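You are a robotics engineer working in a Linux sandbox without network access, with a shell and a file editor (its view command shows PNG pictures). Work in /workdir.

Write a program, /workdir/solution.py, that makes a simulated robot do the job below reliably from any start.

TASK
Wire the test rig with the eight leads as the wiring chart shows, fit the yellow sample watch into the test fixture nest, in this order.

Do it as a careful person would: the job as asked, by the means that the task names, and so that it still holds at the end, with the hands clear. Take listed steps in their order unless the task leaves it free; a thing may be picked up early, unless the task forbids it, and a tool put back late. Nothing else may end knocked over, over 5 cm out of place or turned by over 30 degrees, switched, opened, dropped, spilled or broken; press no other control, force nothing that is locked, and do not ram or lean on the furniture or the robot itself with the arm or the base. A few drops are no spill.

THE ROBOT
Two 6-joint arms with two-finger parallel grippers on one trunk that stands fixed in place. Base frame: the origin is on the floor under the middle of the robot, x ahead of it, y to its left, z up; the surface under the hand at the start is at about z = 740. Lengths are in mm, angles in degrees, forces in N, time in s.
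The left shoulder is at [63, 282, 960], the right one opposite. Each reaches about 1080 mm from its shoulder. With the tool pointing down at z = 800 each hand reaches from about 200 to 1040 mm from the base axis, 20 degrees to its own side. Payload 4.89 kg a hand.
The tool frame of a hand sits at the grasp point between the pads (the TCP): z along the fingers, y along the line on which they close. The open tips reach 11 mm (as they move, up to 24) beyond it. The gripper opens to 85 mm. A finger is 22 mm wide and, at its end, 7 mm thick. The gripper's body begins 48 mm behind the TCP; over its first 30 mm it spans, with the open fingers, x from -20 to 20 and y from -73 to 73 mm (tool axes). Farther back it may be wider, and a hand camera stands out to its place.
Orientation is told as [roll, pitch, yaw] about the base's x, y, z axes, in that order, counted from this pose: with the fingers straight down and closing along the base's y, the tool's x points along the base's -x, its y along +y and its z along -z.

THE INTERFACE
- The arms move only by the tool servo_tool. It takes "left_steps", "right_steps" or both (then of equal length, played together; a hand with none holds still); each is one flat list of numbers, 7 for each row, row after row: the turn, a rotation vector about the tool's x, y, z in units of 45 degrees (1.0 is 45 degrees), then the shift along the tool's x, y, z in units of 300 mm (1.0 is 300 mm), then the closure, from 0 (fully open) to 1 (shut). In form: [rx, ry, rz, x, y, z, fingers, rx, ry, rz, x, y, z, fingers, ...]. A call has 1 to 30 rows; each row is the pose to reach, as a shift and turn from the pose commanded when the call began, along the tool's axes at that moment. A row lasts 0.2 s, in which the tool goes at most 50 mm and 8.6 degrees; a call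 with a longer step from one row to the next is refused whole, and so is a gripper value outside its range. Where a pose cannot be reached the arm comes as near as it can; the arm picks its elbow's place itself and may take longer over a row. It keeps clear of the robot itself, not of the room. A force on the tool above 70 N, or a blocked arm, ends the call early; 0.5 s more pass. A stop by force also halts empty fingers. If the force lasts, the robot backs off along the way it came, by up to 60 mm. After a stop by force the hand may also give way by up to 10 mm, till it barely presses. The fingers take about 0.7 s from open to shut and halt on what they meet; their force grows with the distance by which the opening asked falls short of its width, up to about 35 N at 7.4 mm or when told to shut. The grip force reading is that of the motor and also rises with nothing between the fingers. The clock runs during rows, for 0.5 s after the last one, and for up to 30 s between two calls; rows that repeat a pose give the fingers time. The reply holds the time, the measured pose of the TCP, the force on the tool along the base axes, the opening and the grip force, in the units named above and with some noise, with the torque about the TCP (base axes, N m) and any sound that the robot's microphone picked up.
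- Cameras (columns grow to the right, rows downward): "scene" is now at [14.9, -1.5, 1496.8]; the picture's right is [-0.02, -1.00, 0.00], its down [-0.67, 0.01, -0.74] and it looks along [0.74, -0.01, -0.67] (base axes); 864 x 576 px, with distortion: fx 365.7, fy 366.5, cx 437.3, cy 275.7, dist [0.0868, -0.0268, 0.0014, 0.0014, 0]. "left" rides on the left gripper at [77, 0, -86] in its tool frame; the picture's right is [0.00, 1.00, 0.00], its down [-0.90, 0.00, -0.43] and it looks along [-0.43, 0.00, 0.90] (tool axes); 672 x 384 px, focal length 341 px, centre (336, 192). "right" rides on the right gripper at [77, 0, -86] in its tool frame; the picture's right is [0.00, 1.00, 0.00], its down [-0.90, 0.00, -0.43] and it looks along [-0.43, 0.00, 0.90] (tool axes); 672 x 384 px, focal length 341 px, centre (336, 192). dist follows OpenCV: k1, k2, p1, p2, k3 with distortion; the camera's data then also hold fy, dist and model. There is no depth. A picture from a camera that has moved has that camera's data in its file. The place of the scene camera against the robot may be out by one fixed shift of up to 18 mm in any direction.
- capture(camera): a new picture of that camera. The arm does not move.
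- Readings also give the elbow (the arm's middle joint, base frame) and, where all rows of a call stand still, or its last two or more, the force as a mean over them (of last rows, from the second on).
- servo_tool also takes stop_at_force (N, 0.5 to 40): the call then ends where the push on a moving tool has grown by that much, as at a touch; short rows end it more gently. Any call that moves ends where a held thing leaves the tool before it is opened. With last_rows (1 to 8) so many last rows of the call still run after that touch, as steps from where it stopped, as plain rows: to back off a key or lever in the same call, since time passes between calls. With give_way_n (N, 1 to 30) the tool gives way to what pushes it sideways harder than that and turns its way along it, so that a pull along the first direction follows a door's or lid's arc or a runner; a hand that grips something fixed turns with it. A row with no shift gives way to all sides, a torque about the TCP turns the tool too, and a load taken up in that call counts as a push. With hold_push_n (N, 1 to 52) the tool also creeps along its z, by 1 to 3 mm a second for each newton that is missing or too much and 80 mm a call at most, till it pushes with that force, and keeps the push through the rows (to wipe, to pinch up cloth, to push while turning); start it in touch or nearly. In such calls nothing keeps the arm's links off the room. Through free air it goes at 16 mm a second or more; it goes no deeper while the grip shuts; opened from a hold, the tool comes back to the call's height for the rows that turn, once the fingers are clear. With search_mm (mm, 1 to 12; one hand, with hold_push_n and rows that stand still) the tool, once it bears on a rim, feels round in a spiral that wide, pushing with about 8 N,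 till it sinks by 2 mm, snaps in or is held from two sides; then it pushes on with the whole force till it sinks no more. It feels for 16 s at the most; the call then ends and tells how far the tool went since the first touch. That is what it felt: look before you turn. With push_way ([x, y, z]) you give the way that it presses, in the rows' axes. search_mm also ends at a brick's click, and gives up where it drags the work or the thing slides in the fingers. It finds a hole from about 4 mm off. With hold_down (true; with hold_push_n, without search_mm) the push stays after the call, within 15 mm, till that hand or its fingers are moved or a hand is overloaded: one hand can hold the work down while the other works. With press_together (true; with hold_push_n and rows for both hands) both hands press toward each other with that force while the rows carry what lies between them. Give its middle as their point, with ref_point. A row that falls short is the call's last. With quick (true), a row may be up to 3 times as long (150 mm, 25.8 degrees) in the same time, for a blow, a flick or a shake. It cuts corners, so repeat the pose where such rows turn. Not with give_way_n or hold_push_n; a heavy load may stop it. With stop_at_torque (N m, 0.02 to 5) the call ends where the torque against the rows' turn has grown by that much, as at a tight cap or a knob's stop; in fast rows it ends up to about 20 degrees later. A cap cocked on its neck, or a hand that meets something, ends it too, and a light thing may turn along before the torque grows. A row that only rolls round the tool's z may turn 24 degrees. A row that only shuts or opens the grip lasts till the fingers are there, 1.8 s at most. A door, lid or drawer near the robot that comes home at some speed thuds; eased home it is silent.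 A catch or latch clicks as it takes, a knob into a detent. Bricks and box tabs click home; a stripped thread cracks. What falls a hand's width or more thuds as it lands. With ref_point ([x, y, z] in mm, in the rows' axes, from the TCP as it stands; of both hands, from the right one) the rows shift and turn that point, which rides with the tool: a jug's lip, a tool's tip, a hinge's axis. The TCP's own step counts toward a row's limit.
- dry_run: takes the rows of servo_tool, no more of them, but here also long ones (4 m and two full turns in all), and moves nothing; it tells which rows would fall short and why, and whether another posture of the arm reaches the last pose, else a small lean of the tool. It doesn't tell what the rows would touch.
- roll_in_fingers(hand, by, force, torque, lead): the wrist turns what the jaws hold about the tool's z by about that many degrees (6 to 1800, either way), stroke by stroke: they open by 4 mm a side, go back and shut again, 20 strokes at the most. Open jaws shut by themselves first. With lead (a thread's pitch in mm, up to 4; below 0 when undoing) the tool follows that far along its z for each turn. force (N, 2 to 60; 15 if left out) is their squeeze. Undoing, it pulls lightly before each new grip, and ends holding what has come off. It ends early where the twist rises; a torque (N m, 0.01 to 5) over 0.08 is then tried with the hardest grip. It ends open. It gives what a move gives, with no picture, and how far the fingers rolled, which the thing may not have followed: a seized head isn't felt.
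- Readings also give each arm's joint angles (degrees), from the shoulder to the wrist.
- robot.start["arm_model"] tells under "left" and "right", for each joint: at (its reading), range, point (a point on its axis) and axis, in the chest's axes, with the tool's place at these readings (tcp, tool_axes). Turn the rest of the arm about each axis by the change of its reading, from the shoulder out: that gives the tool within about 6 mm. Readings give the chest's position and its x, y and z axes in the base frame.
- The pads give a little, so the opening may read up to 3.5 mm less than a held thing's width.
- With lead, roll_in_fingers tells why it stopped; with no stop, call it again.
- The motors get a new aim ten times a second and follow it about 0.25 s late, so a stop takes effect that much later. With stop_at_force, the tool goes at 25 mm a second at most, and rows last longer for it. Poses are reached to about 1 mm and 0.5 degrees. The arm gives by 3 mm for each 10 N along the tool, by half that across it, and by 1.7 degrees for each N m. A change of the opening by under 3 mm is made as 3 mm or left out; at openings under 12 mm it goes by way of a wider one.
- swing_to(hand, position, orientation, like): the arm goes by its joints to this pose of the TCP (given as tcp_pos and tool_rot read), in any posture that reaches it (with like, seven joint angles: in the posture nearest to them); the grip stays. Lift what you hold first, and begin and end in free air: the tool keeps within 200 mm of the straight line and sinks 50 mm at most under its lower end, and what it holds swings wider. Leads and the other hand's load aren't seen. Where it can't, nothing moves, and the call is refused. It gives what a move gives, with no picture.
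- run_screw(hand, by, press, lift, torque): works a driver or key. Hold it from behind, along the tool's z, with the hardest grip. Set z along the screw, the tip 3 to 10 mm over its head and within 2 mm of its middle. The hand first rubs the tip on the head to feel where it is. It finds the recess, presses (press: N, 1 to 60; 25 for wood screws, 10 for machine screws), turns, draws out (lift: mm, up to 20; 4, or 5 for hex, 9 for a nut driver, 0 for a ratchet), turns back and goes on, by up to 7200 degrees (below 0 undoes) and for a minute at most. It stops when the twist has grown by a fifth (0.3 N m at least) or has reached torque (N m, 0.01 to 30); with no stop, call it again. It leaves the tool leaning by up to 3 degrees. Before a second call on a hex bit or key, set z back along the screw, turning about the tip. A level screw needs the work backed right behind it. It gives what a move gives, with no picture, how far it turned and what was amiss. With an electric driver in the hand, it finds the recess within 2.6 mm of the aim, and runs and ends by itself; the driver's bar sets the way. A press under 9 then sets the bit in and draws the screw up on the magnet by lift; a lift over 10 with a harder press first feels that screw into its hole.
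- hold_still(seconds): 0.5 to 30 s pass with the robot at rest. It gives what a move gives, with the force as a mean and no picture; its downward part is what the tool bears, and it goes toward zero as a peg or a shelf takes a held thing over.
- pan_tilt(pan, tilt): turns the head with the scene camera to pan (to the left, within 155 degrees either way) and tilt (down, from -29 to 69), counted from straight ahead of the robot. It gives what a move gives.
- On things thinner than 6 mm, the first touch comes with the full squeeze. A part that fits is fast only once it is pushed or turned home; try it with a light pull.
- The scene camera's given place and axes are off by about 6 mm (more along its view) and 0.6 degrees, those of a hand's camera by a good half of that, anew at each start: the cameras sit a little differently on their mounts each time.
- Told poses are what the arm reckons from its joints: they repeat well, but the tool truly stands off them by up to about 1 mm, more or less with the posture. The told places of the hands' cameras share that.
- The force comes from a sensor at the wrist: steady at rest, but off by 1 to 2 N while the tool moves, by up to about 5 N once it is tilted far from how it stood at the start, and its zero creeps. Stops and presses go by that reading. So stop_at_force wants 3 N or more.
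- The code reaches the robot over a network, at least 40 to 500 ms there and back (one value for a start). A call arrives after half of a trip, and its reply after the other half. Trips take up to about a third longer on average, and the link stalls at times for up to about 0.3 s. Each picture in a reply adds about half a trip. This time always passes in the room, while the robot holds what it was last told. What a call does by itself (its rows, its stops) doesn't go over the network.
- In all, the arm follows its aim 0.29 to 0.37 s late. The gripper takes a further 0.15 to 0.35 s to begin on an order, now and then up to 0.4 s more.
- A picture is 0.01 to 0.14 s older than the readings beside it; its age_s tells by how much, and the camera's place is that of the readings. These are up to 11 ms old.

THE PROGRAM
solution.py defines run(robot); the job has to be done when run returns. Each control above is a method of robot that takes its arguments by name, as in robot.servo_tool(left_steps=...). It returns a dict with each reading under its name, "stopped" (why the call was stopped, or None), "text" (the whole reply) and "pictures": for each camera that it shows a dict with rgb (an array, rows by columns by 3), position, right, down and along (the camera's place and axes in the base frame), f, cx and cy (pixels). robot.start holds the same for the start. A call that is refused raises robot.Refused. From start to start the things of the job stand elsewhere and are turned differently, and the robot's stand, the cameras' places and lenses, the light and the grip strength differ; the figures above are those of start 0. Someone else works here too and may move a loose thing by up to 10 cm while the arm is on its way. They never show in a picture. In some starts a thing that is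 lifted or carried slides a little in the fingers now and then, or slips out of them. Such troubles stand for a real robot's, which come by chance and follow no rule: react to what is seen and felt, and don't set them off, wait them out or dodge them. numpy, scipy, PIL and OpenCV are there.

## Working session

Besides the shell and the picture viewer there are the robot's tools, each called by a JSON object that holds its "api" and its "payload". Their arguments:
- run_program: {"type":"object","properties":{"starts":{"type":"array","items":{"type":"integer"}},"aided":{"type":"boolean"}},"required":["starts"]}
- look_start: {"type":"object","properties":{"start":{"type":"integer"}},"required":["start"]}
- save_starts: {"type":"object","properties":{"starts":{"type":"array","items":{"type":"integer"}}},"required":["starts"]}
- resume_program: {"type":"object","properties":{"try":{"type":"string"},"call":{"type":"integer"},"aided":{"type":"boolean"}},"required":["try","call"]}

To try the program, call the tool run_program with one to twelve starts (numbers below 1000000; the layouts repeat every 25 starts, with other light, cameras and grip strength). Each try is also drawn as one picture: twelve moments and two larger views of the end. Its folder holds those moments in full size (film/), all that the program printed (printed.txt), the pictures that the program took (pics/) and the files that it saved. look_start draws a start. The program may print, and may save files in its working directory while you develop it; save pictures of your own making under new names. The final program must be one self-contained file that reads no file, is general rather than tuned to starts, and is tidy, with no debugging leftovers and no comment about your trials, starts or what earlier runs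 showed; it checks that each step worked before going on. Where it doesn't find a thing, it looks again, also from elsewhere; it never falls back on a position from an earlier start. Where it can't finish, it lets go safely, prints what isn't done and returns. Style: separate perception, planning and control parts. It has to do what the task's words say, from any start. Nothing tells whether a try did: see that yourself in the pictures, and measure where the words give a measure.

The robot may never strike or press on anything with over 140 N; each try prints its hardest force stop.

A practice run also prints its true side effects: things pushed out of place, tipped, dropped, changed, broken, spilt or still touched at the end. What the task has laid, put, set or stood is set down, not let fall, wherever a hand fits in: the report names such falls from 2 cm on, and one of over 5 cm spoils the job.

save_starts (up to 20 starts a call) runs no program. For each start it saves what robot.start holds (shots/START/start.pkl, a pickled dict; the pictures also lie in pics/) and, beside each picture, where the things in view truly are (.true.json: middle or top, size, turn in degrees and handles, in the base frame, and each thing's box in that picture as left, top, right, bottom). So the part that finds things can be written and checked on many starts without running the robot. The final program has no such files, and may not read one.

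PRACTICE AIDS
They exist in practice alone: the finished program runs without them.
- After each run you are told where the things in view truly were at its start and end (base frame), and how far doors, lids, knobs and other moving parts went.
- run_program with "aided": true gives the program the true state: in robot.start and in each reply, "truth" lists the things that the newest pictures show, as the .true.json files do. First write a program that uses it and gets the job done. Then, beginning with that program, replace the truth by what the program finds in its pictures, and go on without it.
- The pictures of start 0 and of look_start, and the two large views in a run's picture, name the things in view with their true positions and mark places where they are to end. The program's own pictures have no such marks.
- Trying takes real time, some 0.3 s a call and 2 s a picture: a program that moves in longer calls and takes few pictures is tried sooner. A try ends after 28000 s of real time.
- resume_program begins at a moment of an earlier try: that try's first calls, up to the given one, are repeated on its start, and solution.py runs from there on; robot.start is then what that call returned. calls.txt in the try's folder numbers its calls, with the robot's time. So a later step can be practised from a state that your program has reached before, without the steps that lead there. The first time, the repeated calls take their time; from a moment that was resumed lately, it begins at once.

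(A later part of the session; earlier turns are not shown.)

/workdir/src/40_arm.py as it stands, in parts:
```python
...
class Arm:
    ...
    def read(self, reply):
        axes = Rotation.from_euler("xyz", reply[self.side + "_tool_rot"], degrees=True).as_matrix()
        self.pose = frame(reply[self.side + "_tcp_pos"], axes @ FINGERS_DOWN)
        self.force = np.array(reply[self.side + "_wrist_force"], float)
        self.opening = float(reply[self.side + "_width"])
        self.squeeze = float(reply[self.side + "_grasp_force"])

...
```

```bash
cd /workdir; ls; ls src dev runs | head -80; cat src/00_head.py src/10_geometry.py src/20_view.py
```

```text
dev
pics
runs
shots
solution.py
src
start0
tmp
dev:
build.sh
explore_base.py
lib.py
mont.py
t_calposes.py
t_sock.py
util.py
x_collect.py
xbase.py

runs:
002_start0
003_start0
004_start0
005_start1
005_start10
005_start11
005_start2
005_start25
005_start3
005_start4
005_start5
005_start6
005_start7
005_start8
005_start9

src:
00_head.py
10_geometry.py
20_view.py
22_rig.py
30_reach.py
40_arm.py
"""Wire the test rig as its chart shows, then fit the sample watch into the nest.

The parts are: what is known of the things, geometry, perception, planning,
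control and the job itself. Lengths are in mm, angles in degrees, forces in N.
"""
import itertools
from dataclasses import dataclass, replace

import cv2
import numpy as np
from scipy import ndimage
from scipy.optimize import least_squares
from scipy.spatial.transform import Rotation

# ---------------------------------------------------------------------------
# What is known of the things
# ---------------------------------------------------------------------------

CHART = {
    "red": ("supply +", "meter in"),
    "black": ("supply -", "fixture bat-"),
    "yellow": ("supply 5 V", "fixture chg"),
    "orange": ("meter out", "fixture bat+"),
    "blue": ("logger data", "fixture data"),
    "white": ("logger clk", "fixture clk"),
    "green": ("tester out", "fixture mic"),
    "purple": ("tester in", "fixture spk"),
}

# The rig's frame sits in its middle socket: x into the boxes, y to the left, z up.
SOCKETS = {
    "supply +": 387.0, "supply -": 345.0, "supply 5 V": 303.0,
    "meter in": 236.0, "meter out": 194.0,
    "fixture bat+": 126.0, "fixture bat-": 84.0, "fixture chg": 42.0, "fixture data": 0.0,
    "fixture clk": -42.0, "fixture mic": -84.0, "fixture spk": -126.0,
    "logger data": -194.0, "logger clk": -236.0,
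    "tester out": -303.0, "tester in": -345.0,
}
SOCKET_HEIGHT = 30.0
SOCKET_RADIUS = 8.0
BOXES = (  # right side, left side and top
    (275.0, 415.0, 71.0), (168.0, 262.0, 56.0), (-151.0, 151.0, 46.0),
    (-262.0, -168.0, 56.0), (-371.0, -277.0, 56.0),
)
BOX_DEPTH = 110.0
NEST = np.array([33.0, 0.0, 40.0])
NEST_SIZE = np.array([59.0, 48.0, 5.0])
WATCH_SIZE = np.array([41.0, 33.0, 10.0])
WATCH_STAND = 18.0
BENCH_HEIGHT = 740.0

# A plug's frame sits in the middle of its body, with x toward the pin.
PLUG_RADIUS = 7.0
PLUG_HALF = 14.0
SLEEVE = 10.0
PIN = {colour: 10.0 if colour in ("red", "black", "yellow", "orange") else 14.0 for colour in CHART}
CORD_RADIUS = 2.0
CORD_LENGTH = 330.0

FULL_OPENING = 85.0
FINGER_HALF = 11.0
CAMERA_PLACE = np.array([77.0, 0.0, -86.0])


# ---------------------------------------------------------------------------
# Geometry
# ---------------------------------------------------------------------------

X, Y, Z = np.eye(3)
FINGERS_DOWN = np.diag([-1.0, 1.0, -1.0])


def unit(vector):
    return np.asarray(vector, float) / np.linalg.norm(vector)


def wrap(angle):
    return (angle + 180.0) % 360.0 - 180.0


def turn(axis, angle):
    return Rotation.from_rotvec(np.asarray(axis, float) * angle, degrees=True).as_matrix()


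def frame(position=(0.0, 0.0, 0.0), axes=np.eye(3)):
    pose = np.eye(4)
    pose[:3, :3], pose[:3, 3] = axes, position
    return pose


def small_frame(six):
    """A frame from a shift and a rotation vector."""
    return frame(six[:3], Rotation.from_rotvec(six[3:6], degrees=True).as_matrix())


def shifted(pose, by):
    return frame(pose[:3, 3] + by, pose[:3, :3])


def inverse(pose):
    return frame(-pose[:3, :3].T @ pose[:3, 3], pose[:3, :3].T)


def apply(pose, points):
    return np.asarray(points, float) @ pose[:3, :3].T + pose[:3, 3]


def turn_between(start, end):
    return Rotation.from_matrix(start[:3, :3].T @ end[:3, :3]).as_rotvec(degrees=True)


def between(start, end, share):
    position = start[:3, 3] + share * (end[:3, 3] - start[:3, 3])
    return frame(position, start[:3, :3] @ turn(turn_between(start, end), share))


def heading_of(vector):
    return float(np.degrees(np.arctan2(vector[1], vector[0])))


def tool_axes(heading, lean=0.0, bank=0.0):
    """Axes of a hand whose camera looks along a heading, the fingers leaning that way."""
    return turn(Z, heading) @ turn(X, bank) @ turn(Y, -lean) @ FINGERS_DOWN


def grid(*ranges):
    return np.stack(np.meshgrid(*ranges, indexing="ij"), -1)


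def tip_reach(opening):
    """How far the fingertips reach beyond the TCP."""
    return float(np.interp(opening, [0, 22, 30, 50, 70, 85], [24.2, 24.2, 23.6, 21.0, 16.5, 11.0]))


def hand_pieces(opening):
    """The hand as convex pieces, each given by its corners in the tool frame."""
    half, tip = opening / 2, tip_reach(opening)
    pieces = []
    for side in (-1, 1):
        pad = [(11, half, tip), (11, half + 8, tip), (11, half, tip - 37), (11, half + 12, tip - 37)]
        links = [(14, half, tip - 37), (14, half + 26, tip - 44), (20, 8, -60), (20, 62 + opening / 7, -68)]
        for outline in (pad, links):
            pieces.append(np.array([(x * s, y * side, z) for x, y, z in outline for s in (-1, 1)], float))
    pieces.append(grid([-57.0, 100.0], [-16.0, 16.0], [-130.0, -84.0]).reshape(-1, 3))
    pieces.append(grid([-42.0, 42.0], [-42.0, 42.0], [-200.0, -92.0]).reshape(-1, 3))
    return pieces


# ---------------------------------------------------------------------------
# Perception: pictures
# ---------------------------------------------------------------------------

class View:
    """A picture of a hand camera with the camera's corrected place."""

    def __init__(self, picture, mount, tool, opening):
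        self.rgb = np.ascontiguousarray(picture["rgb"]).astype(np.float32)
        self.focal = float(picture["f"])
        self.centre = np.array([picture["cx"], picture["cy"]], float)
        axes = np.column_stack([picture["right"], picture["down"], picture["along"]])
        self.told = frame(picture["position"], Rotation.from_matrix(axes).as_matrix())
        self.tool, self.opening = tool, opening
        self.remount(mount)

    def remount(self, mount):
        self.camera = self.told @ mount
        self.eye = self.camera[:3, 3]
        hidden = np.zeros(self.rgb.shape[:2], np.uint8)
        for piece in hand_pieces(self.opening)[:4]:
            corners = np.round(self.project(apply(self.tool, piece))).astype(np.int32)
            cv2.fillConvexPoly(hidden, cv2.convexHull(corners), 1)
        self.clear = 1.0 - cv2.dilate(hidden, np.ones((9, 9), np.uint8)).astype(np.float32)

    def project(self, points, camera=None):
        local = apply(inverse(self.camera if camera is None else camera), points)
        return self.centre + self.focal * local[..., :2] / np.maximum(local[..., 2:], 1.0)

    def rays(self, pixels):
        flat = (np.asarray(pixels, float) - self.centre) / self.focal
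        return np.concatenate([flat, np.ones_like(flat[..., :1])], -1) @ self.camera[:3, :3].T

    def at_height(self, pixels, height):
        rays = self.rays(pixels)
        return self.eye + rays * (height - self.eye[2]) / np.minimum(rays[..., 2:], -1e-3)

    def sample(self, image, points):
        """The image's values where a grid of points appears; zero outside the picture."""
        pixels = np.clip(self.project(points), -1e4, 1e4).astype(np.float32)
        return cv2.remap(image, pixels[..., 0], pixels[..., 1], cv2.INTER_LINEAR)

    def grey(self):
        return self.rgb.mean(2)


def peaks(response, least, spacing):
    """Indices of the local maxima above a level, the highest first."""
    tops = np.argwhere((response == ndimage.maximum_filter(response, spacing)) & (response > least))
    return tops[np.argsort(-response[tuple(tops.T)])]


def fine_peak(response):
    """The highest point of a map to a fraction of a cell, or None where it lies on the rim."""
    row, column = np.unravel_index(np.argmax(response), response.shape)
    if not (0 < row < response.shape[0] - 1 and 0 < column < response.shape[1] - 1):
        return None
    lines = (response[row - 1:row + 2, column], response[row, column - 1:column + 2])
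    return np.array([row, column]) + [(a - c) / (2 * (a - 2 * b + c) - 1e-9) for a, b, c in lines]
```

```bash
cd /workdir; cat src/22_rig.py src/30_reach.py src/40_arm.py; cat dev/x_collect.py dev/lib.py dev/build.sh dev/mont.py
```

```text
# ---------------------------------------------------------------------------
# Perception: the rig
# ---------------------------------------------------------------------------

def socket_place(name):
    return np.array([0.0, SOCKETS[name], 0.0])


def socket_response(grey, step):
    """Likeness to a socket's dark disc all over a front view with cells of that size."""
    reach = int(11.5 / step)
    span = np.arange(-reach, reach + 1) * step
    disc = np.clip(np.linalg.norm(grid(span, span), axis=-1) - SOCKET_RADIUS + 0.5, 0, 1)
    response = cv2.matchTemplate(grey, disc.astype(np.float32), cv2.TM_CCOEFF_NORMED)
    return np.pad(response, reach, constant_values=-1)


def find_rig(views):
    """The rig's rough frame from the pattern of its sockets, or None."""
    height = BENCH_HEIGHT + SOCKET_HEIGHT
    spots = []
    for view in views:
        grey, found = view.grey(), []
        for distance in np.arange(760.0, 1060.0, 20.0):
            points = grid([distance], view.eye[1] + np.arange(-450.0, 450.0), height + np.arange(-26.0, 27.0))[0]
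            response = socket_response(view.sample(grey, points), 1.0)
            response[ndimage.minimum_filter(view.sample(view.clear, points), 15) < 0.5] = 0
            for cell in map(tuple, peaks(response, 0.72, 15)):
                found.append((*view.at_height(view.project(points[cell]), height)[:2], response[cell]))
        spots += found
    if len(spots) < 8:
        return None
    spots = np.array(spots)
    offsets = np.array(list(SOCKETS.values()))
    best = (0.0, None)
    for angle in np.arange(-15.0, 15.1, 1.0):
        local = spots[:, :2] @ turn(Z, angle)[:2, :2]
        origins = np.unique(np.round((local[:, None] - np.outer(offsets, [0, 1])).reshape(-1, 2) / 4), axis=0) * 4
        votes = np.zeros(len(origins))
        for offset in offsets:
            misses = ((origins[:, None] + [0, offset] - local) ** 2 / [12.0 ** 2, 8.0 ** 2]).sum(-1)
            votes += (np.exp(-misses) * spots[:, 2] ** 3).max(1)
        if votes.max() > best[0]:
            best = (votes.max(), frame(turn(Z, angle) @ [*origins[votes.argmax()], height], turn(Z, angle)))
    return best[1] if best[0] > 3.5 else None


def see_socket(view, rig, name, leeway, likeness=0.82):
    """The pixel of an empty socket's middle near its expected place, or None."""
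    step = 0.4
    span = np.arange(-12.0 - leeway, 12.0 + leeway, step)
    points = apply(rig, socket_place(name) + grid([0.0], span, span)[0])
    facing = unit(apply(rig, socket_place(name)) - view.eye) @ rig[:3, 0]
    if facing < 0.3 or view.sample(view.clear, points).mean() < 0.8:
        return None
    response = socket_response(view.sample(view.grey(), points), step)
    cell = fine_peak(np.where(response > -1, response, -1)[28:-28, 28:-28])
    if cell is None or response.max() < likeness:
        return None
    return view.project(apply(rig, socket_place(name) + [0.0, *(span[28] + cell * step)]))


def calibrate(views, rig):
    """Fit the rig's frame and the camera's mount to the sockets in one hand's views.

    Returns the two frames, or None where too few sockets agree.
    """
    unknown = np.zeros(12)
    spread = np.array([6.0, 6.0, 8.0, 0.7, 0.7, 0.7, 50.0, 50.0, 50.0, 0.3, 0.001, 5.0])
    for leeway in (12.0, 4.0):
        sightings = []
        for view in views:
            view.remount(small_frame(unknown[:6]))
            seen = {name: see_socket(view, rig @ small_frame(unknown[6:]), name, leeway) for name in SOCKETS}
            names = [name for name in seen if seen[name] is not None]
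            if names:
                sightings.append((view, np.array([socket_place(n) for n in names]), np.array([seen[n] for n in names])))
        if len(sightings) < 4:
            return None

        def misses(values):
            mount, placed = small_frame(values[:6]), rig @ small_frame(values[6:])
            return np.concatenate([(view.project(apply(placed, places), view.told @ mount) - pixels).ravel()
                                   for view, places, pixels in sightings])

        unknown = least_squares(lambda values: np.concatenate([misses(values) / 0.4, values / spread]),
                                unknown, loss="soft_l1").x
    if np.sum(np.abs(misses(unknown)) < 1.0) < 36:
        return None
    return rig @ small_frame(unknown[6:]), small_frame(unknown[:6])


# ---------------------------------------------------------------------------
# Planning: what an arm can reach
# ---------------------------------------------------------------------------

class Reach:
    """The closed-form part of an arm's kinematics: spare length and wrist roll."""

    def __init__(self, model, chest):
        points, axes = np.array(model["point"]), np.array(model["axis"])
        tcp, along = np.array(model["tcp"]), np.array(model["tool_axes"])[2]
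        across = axes[1]

        def in_plane(vector):
            return np.linalg.norm(vector - across * (vector @ across))

        self.shoulder = np.array([*points[0][:2], points[1][2]]) + chest
        self.length = in_plane(points[3] - points[1]) + in_plane(points[4] - points[3])
        self.hand = (tcp - points[5]) @ along
        wrist = tcp - self.hand * along
        self.wrist = in_plane(wrist - points[4])
        self.offset = (wrist - points[0]) @ across
        self.roll_limit = model["range"][6][1] - 1.5

    def solve(self, pose):
        """The length that the arm has to spare at a pose, and its last joint's angle."""
        along = pose[:3, 2]
        wrist = pose[:3, 3] - self.hand * along - self.shoulder
        bearing = np.arctan2(wrist[1], wrist[0]) - np.arcsin(self.offset / np.hypot(*wrist[:2]))
        across = np.array([-np.sin(bearing), np.cos(bearing), 0.0])
        ahead = unit(np.cross(along, across))
        spare = self.length - np.linalg.norm(wrist - self.offset * across - self.wrist * ahead)
        roll = np.degrees(np.arctan2(-pose[:3, 1] @ ahead, pose[:3, 1] @ np.cross(ahead, along)))
        return float(spare), float(roll)

    def allows(self, pose, spare=8.0):
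        length, roll = self.solve(pose)
        return length >= spare and abs(roll) <= self.roll_limit

    def swing(self, start, end):
        """Poses from one to the other that roll the wrist the way its joint allows."""
        first, last = self.solve(start)[1], self.solve(end)[1]
        count = int(max(np.ceil(abs(last - first) / 15), np.ceil(np.linalg.norm((end - start)[:3, 3]) / 80), 1))
        poses = []
        for share in np.linspace(0, 1, count + 1)[1:-1]:
            blend = start + share * (end - start)
            along = unit(blend[:3, 2])
            across = unit(np.cross(X, along))
            pose = frame(blend[:3, 3], np.column_stack([np.cross(across, along), across, along]))
            poses.append(pose @ frame(axes=turn(-Z, first + share * (last - first) - self.solve(pose)[1])))
        return poses + [end]


# ---------------------------------------------------------------------------
# Control: one arm
# ---------------------------------------------------------------------------

class Trouble(Exception):
    """A step did not work; the job looks again and decides anew."""


class Arm:
    """One arm with its hand and camera. It keeps track of the pose last commanded."""

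    ROWS = 30

    def __init__(self, robot, side):
        self.robot, self.side = robot, side
        self.outward = 1.0 if side == "left" else -1.0
        self.reach = Reach(robot.start["arm_model"][side], np.array(robot.start["chest position"]))
        self.mount = np.eye(4)
        self.rig = None
        self.read(robot.start)
        self.aim = self.pose
        self.asked = min(self.opening, FULL_OPENING)

    def read(self, reply):
        axes = Rotation.from_euler("xyz", reply[self.side + "_tool_rot"], degrees=True).as_matrix()
        self.pose = frame(reply[self.side + "_tcp_pos"], axes @ FINGERS_DOWN)
        self.force = np.array(reply[self.side + "_wrist_force"], float)
        self.opening = float(reply[self.side + "_width"])
        self.squeeze = float(reply[self.side + "_grasp_force"])

    def look(self):
        reply = self.robot.capture(camera=self.side)
        self.read(reply)
        return View(reply["pictures"][self.side], self.mount, self.pose, self.opening)

    def rows(self, poses):
        numbers = []
        for pose in poses:
            shift = (inverse(self.aim) @ pose)[:3, 3]
            numbers += [*turn_between(self.aim, pose) / 45, *shift / 300, 1 - self.asked / FULL_OPENING]
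        return [float(number) for number in numbers]

    def steps(self, way, step, swivel):
        poses, last = [], self.aim
        for pose in way:
            count = max(np.linalg.norm((pose - last)[:3, 3]) / step,
                        np.linalg.norm(turn_between(last, pose)) / swivel, 1)
            count = int(np.ceil(count - 1e-6))
            poses += [between(last, pose, (index + 1) / count) for index in range(count)]
            last = pose
        return poses

    def move(self, *way, opening=None, step=45.0, swivel=8.3, pause=0, guard=None, loaded=False):
        """Go through some poses; tell whether the hand was stopped on the way.

        With a guard the hand stops at that force. A loaded hand is expected to lag behind its aim.
        """
        if opening is not None:
            self.asked = float(np.clip(opening, 0.0, FULL_OPENING))
        poses = self.steps(way or [self.aim], step, swivel)
        poses += poses[-1:] * pause
        if any(self.reach.solve(pose)[0] < 1.0 for pose in poses):
            raise Trouble(f"the {self.side} arm cannot reach that far")
        options = {"stop_at_force": guard} if guard else {}
        self.heard = ""
        while poses:
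            count = min(len(poses), self.ROWS)
            while max(np.linalg.norm(turn_between(self.aim, pose)) for pose in poses[:count]) > 172:
                count -= 1
            part, poses = poses[:count], poses[count:]
            reply = self.robot.servo_tool(**{self.side + "_steps": self.rows(part)}, **options)
            self.read(reply)
            self.heard += "".join(line for line in reply["text"].splitlines() if line.startswith("heard"))
            if reply["stopped"]:
                self.aim = self.pose
                return True
            self.aim = part[-1]
        astray = np.linalg.norm((self.pose - self.aim)[:3, 3]), np.linalg.norm(turn_between(self.aim, self.pose))
        if not loaded and (astray[0] > 1.5 or astray[1] > 0.8):
            self.aim = self.pose
        return False

    def travel(self, goal, **options):
        """Go to a pose through free air."""
        if self.move(*self.reach.swing(self.aim, goal), **options):
            raise Trouble(f"the {self.side} hand was stopped on its way")

import time, pickle
CAL=[(-100,280,70,0,35,0),(-110,160,90,-40,50,-20),(-60,130,110,-30,50,25),(-80,140,70,-60,0,25),(-80,160,60,0,0,-25),(-80,120,90,60,0,0),(-110,120,90,50,50,0)]
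def park(a): a.travel(frame([520,a.outward*430,1000],tool_axes(0)),opening=85)
def run(robot):
    np.set_printoptions(suppress=True, precision=2, linewidth=200)
    t0=time.time()
    arms=[Arm(robot,s) for s in ('left','right')]
    rig=find_rig([View(robot.start['pictures'][a.side],np.eye(4),a.pose,85) for a in arms])
    truth=[t for t in robot.start['truth'] if 'plug' in t['name']]
    log={'truth':truth}
    park(arms[1])
    for a in arms:
        o=a.outward; V=[]
        for x,y,z,h,l,b in CAL:
            a.move(rig@frame([x,y*o,z],tool_axes(h*o,l,b*o))); V.append(a.look())
        a.rig,a.mount=calibrate(V,rig)
        print(a.side,'rig',a.rig[:3,3],turn_between(np.eye(4),a.rig),'mount',a.mount[:3,3],turn_between(np.eye(4),a.mount),'wall',round(time.time()-t0))
        log[a.side]=(a.rig,a.mount)
        for y in (0,200,400):
            a.travel(a.rig@frame([-188,y*o,165],tool_axes(0))); a.look()
        for t in (truth[1:8:2] if o>0 else truth[8:9]):
            h=t['yaw']-90; d=turn(Z,h)@X
            for dh in (0,3,-3,6,-6,9,-9):
                G=frame(np.array(t['centre'])+25*d+[0,0,75],tool_axes(h+dh))
                if a.reach.allows(G): break
            else: continue
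            a.travel(shifted(a.aim,[0,0,max(0,840-a.aim[2,3])])); a.travel(G,opening=85); a.look()
        a.travel(shifted(a.aim,[0,0,60]))
        park(a)
    pickle.dump(log,open('log.pkl','wb'))
    print('wall',time.time()-t0, 'began', t0)
import sys, json, glob, os, pickle, time
import numpy as np, cv2
np.set_printoptions(suppress=True, precision=2, linewidth=200)
exec(''.join(open(f).read() for f in sorted(glob.glob('/workdir/src/[0-9]*.py'))))
CAM_IN_TOOL=frame(CAMERA_PLACE,np.column_stack([[0,1,0],[-0.9028,0,-0.4301],[-0.4301,0,0.9028]]))
def load_view(path,mount=np.eye(4),opening=85):
    path=path.replace('.png','')
    d=json.load(open(path+'.json')); d['rgb']=cv2.imread(path+'.png')[:,:,::-1]
    told=frame(d['position'],np.column_stack([d['right'],d['down'],d['along']]))
    v=View(d,mount,told@inverse(CAM_IN_TOOL),opening); v.path=path; return v
def save(path,rgb,scale=1):
    im=np.clip(rgb,0,255).astype(np.uint8)
    if im.ndim==3: im=im[:,:,::-1]
    if scale!=1: im=cv2.resize(im,None,fx=scale,fy=scale,interpolation=cv2.INTER_CUBIC if scale>1 else cv2.INTER_AREA)
    cv2.imwrite(path,im)
def tile(ims,cols):
    ims=[i if i.ndim==3 else np.dstack([i]*3) for i in ims]
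    h=max(i.shape[0] for i in ims); w=max(i.shape[1] for i in ims)
    ims=[np.pad(i,((0,h-i.shape[0]),(0,w-i.shape[1]),(0,0))) for i in ims]
    while len(ims)%cols: ims.append(ims[0]*0)
    return np.vstack([np.hstack(ims[i:i+cols]) for i in range(0,len(ims),cols)])
#!/bin/bash
# usage: build.sh [extra files]  -> solution.py
cd /workdir; cat src/[0-9]*.py "$@" > solution.py; python3 -m py_compile solution.py && rm -rf __pycache__
import sys, cv2, numpy as np, os
out=sys.argv[1]; cols=int(sys.argv[2]); sc=float(sys.argv[3]); fs=sys.argv[4:]
ims=[]
for f in fs:
    im=cv2.imread(f)
    if 'scene' not in f and 'film' not in f and '/pics/' in f: im=np.ascontiguousarray(im[::-1,::-1])
    im=cv2.resize(im,None,fx=sc,fy=sc,interpolation=cv2.INTER_CUBIC if sc>=1 else cv2.INTER_AREA)
    cv2.putText(im,os.path.basename(f)[:-4],(5,im.shape[0]-8),0,0.5,(0,255,255),1)
    ims.append(im)
h=max(i.shape[0] for i in ims); w=max(i.shape[1] for i in ims)
ims=[cv2.copyMakeBorder(i,0,h-i.shape[0],0,w-i.shape[1],0) for i in ims]
while len(ims)%cols: ims.append(np.zeros_like(ims[0]))
cv2.imwrite(out,np.vstack([np.hstack(ims[i:i+cols]) for i in range(0,len(ims),cols)]))
```

```bash
cd /workdir; python3 - <<'E'
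p='src/40_arm.py'; s=open(p).read()
s=s.replace("""        reply = self.robot.capture(camera=self.side)
        self.read(reply)
""","""        reply = self.robot.capture(camera=self.side)
""")
open(p,'w').write(s)
E
./dev/build.sh dev/x_collect.py
```

```text
(no output)
```

{"api": "run_program", "payload": {"starts": [3], "aided": true}}

```text
start 3: the program ran to its end; ended at 99 s after 60 calls; force stops 0; side effects: none; picture: runs/006_start3/film.png
truly, at the start (base frame, mm): red lead middle [861.0, 259.0, 758.0]; red plug middle [781.0, 212.0, 747.0], turned -67.0 degrees; red plug middle [798.0, 172.0, 747.0], turned -67.0 degrees; black lead middle [865.0, -16.0, 751.0]; black plug middle [784.0, -18.0, 747.0], turned -70.0 degrees; black plug middle [799.0, -60.0, 747.0], turned -70.0 degrees; yellow lead middle [800.0, 300.0, 743.0]; yellow plug middle [691.0, 306.0, 747.0], turned -82.0 degrees; yellow plug middle [697.0, 263.0, 747.0], turned -82.0 degrees; orange lead middle [825.0, 120.0, 743.0]; orange plug middle [724.0, 79.0, 747.0], turned -56.0 degrees; orange plug middle [748.0, 43.0, 747.0], turned -56.0 degrees; blue lead middle [778.0, -372.0, 743.0]; blue plug middle [696.0, -297.0, 747.0], turned -121.0 degrees; blue plug middle [673.0, -335.0, 747.0], turned -121.0 degrees; white lead middle [779.0, -71.0, 743.0]
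truly, at the end (base frame, mm): red lead middle [861.0, 259.0, 758.0]; red plug middle [781.0, 212.0, 747.0], turned -67.0 degrees; red plug middle [798.0, 172.0, 747.0], turned -67.0 degrees; black lead middle [865.0, -16.0, 751.0]; black plug middle [784.0, -18.0, 747.0], turned -70.0 degrees; black plug middle [799.0, -60.0, 747.0], turned -70.0 degrees; yellow lead middle [800.0, 300.0, 743.0]; yellow plug middle [691.0, 306.0, 747.0], turned -82.0 degrees; yellow plug middle [697.0, 263.0, 747.0], turned -82.0 degrees; orange lead middle [825.0, 120.0, 743.0]; orange plug middle [724.0, 79.0, 747.0], turned -56.0 degrees; orange plug middle [748.0, 43.0, 747.0], turned -56.0 degrees; blue lead middle [778.0, -372.0, 743.0]; blue plug middle [696.0, -297.0, 747.0], turned -121.0 degrees; blue plug middle [673.0, -335.0, 747.0], turned -121.0 degrees; white lead middle [779.0, -71.0, 743.0]
left rig [899.28 -65.82 770.42] [-0.1   0.   -0.04] mount [-2.76 -3.18  0.53] [ 0.12  0.12 -0.17] wall 30
right rig [899.89 -65.34 769.43] [-0.11  0.   -0.01] mount [-4.62  4.45 -0.26] [-0.31 -0.1   0.29] wall 103
wall 131.2918632030487 began 1798860402.4556422
```

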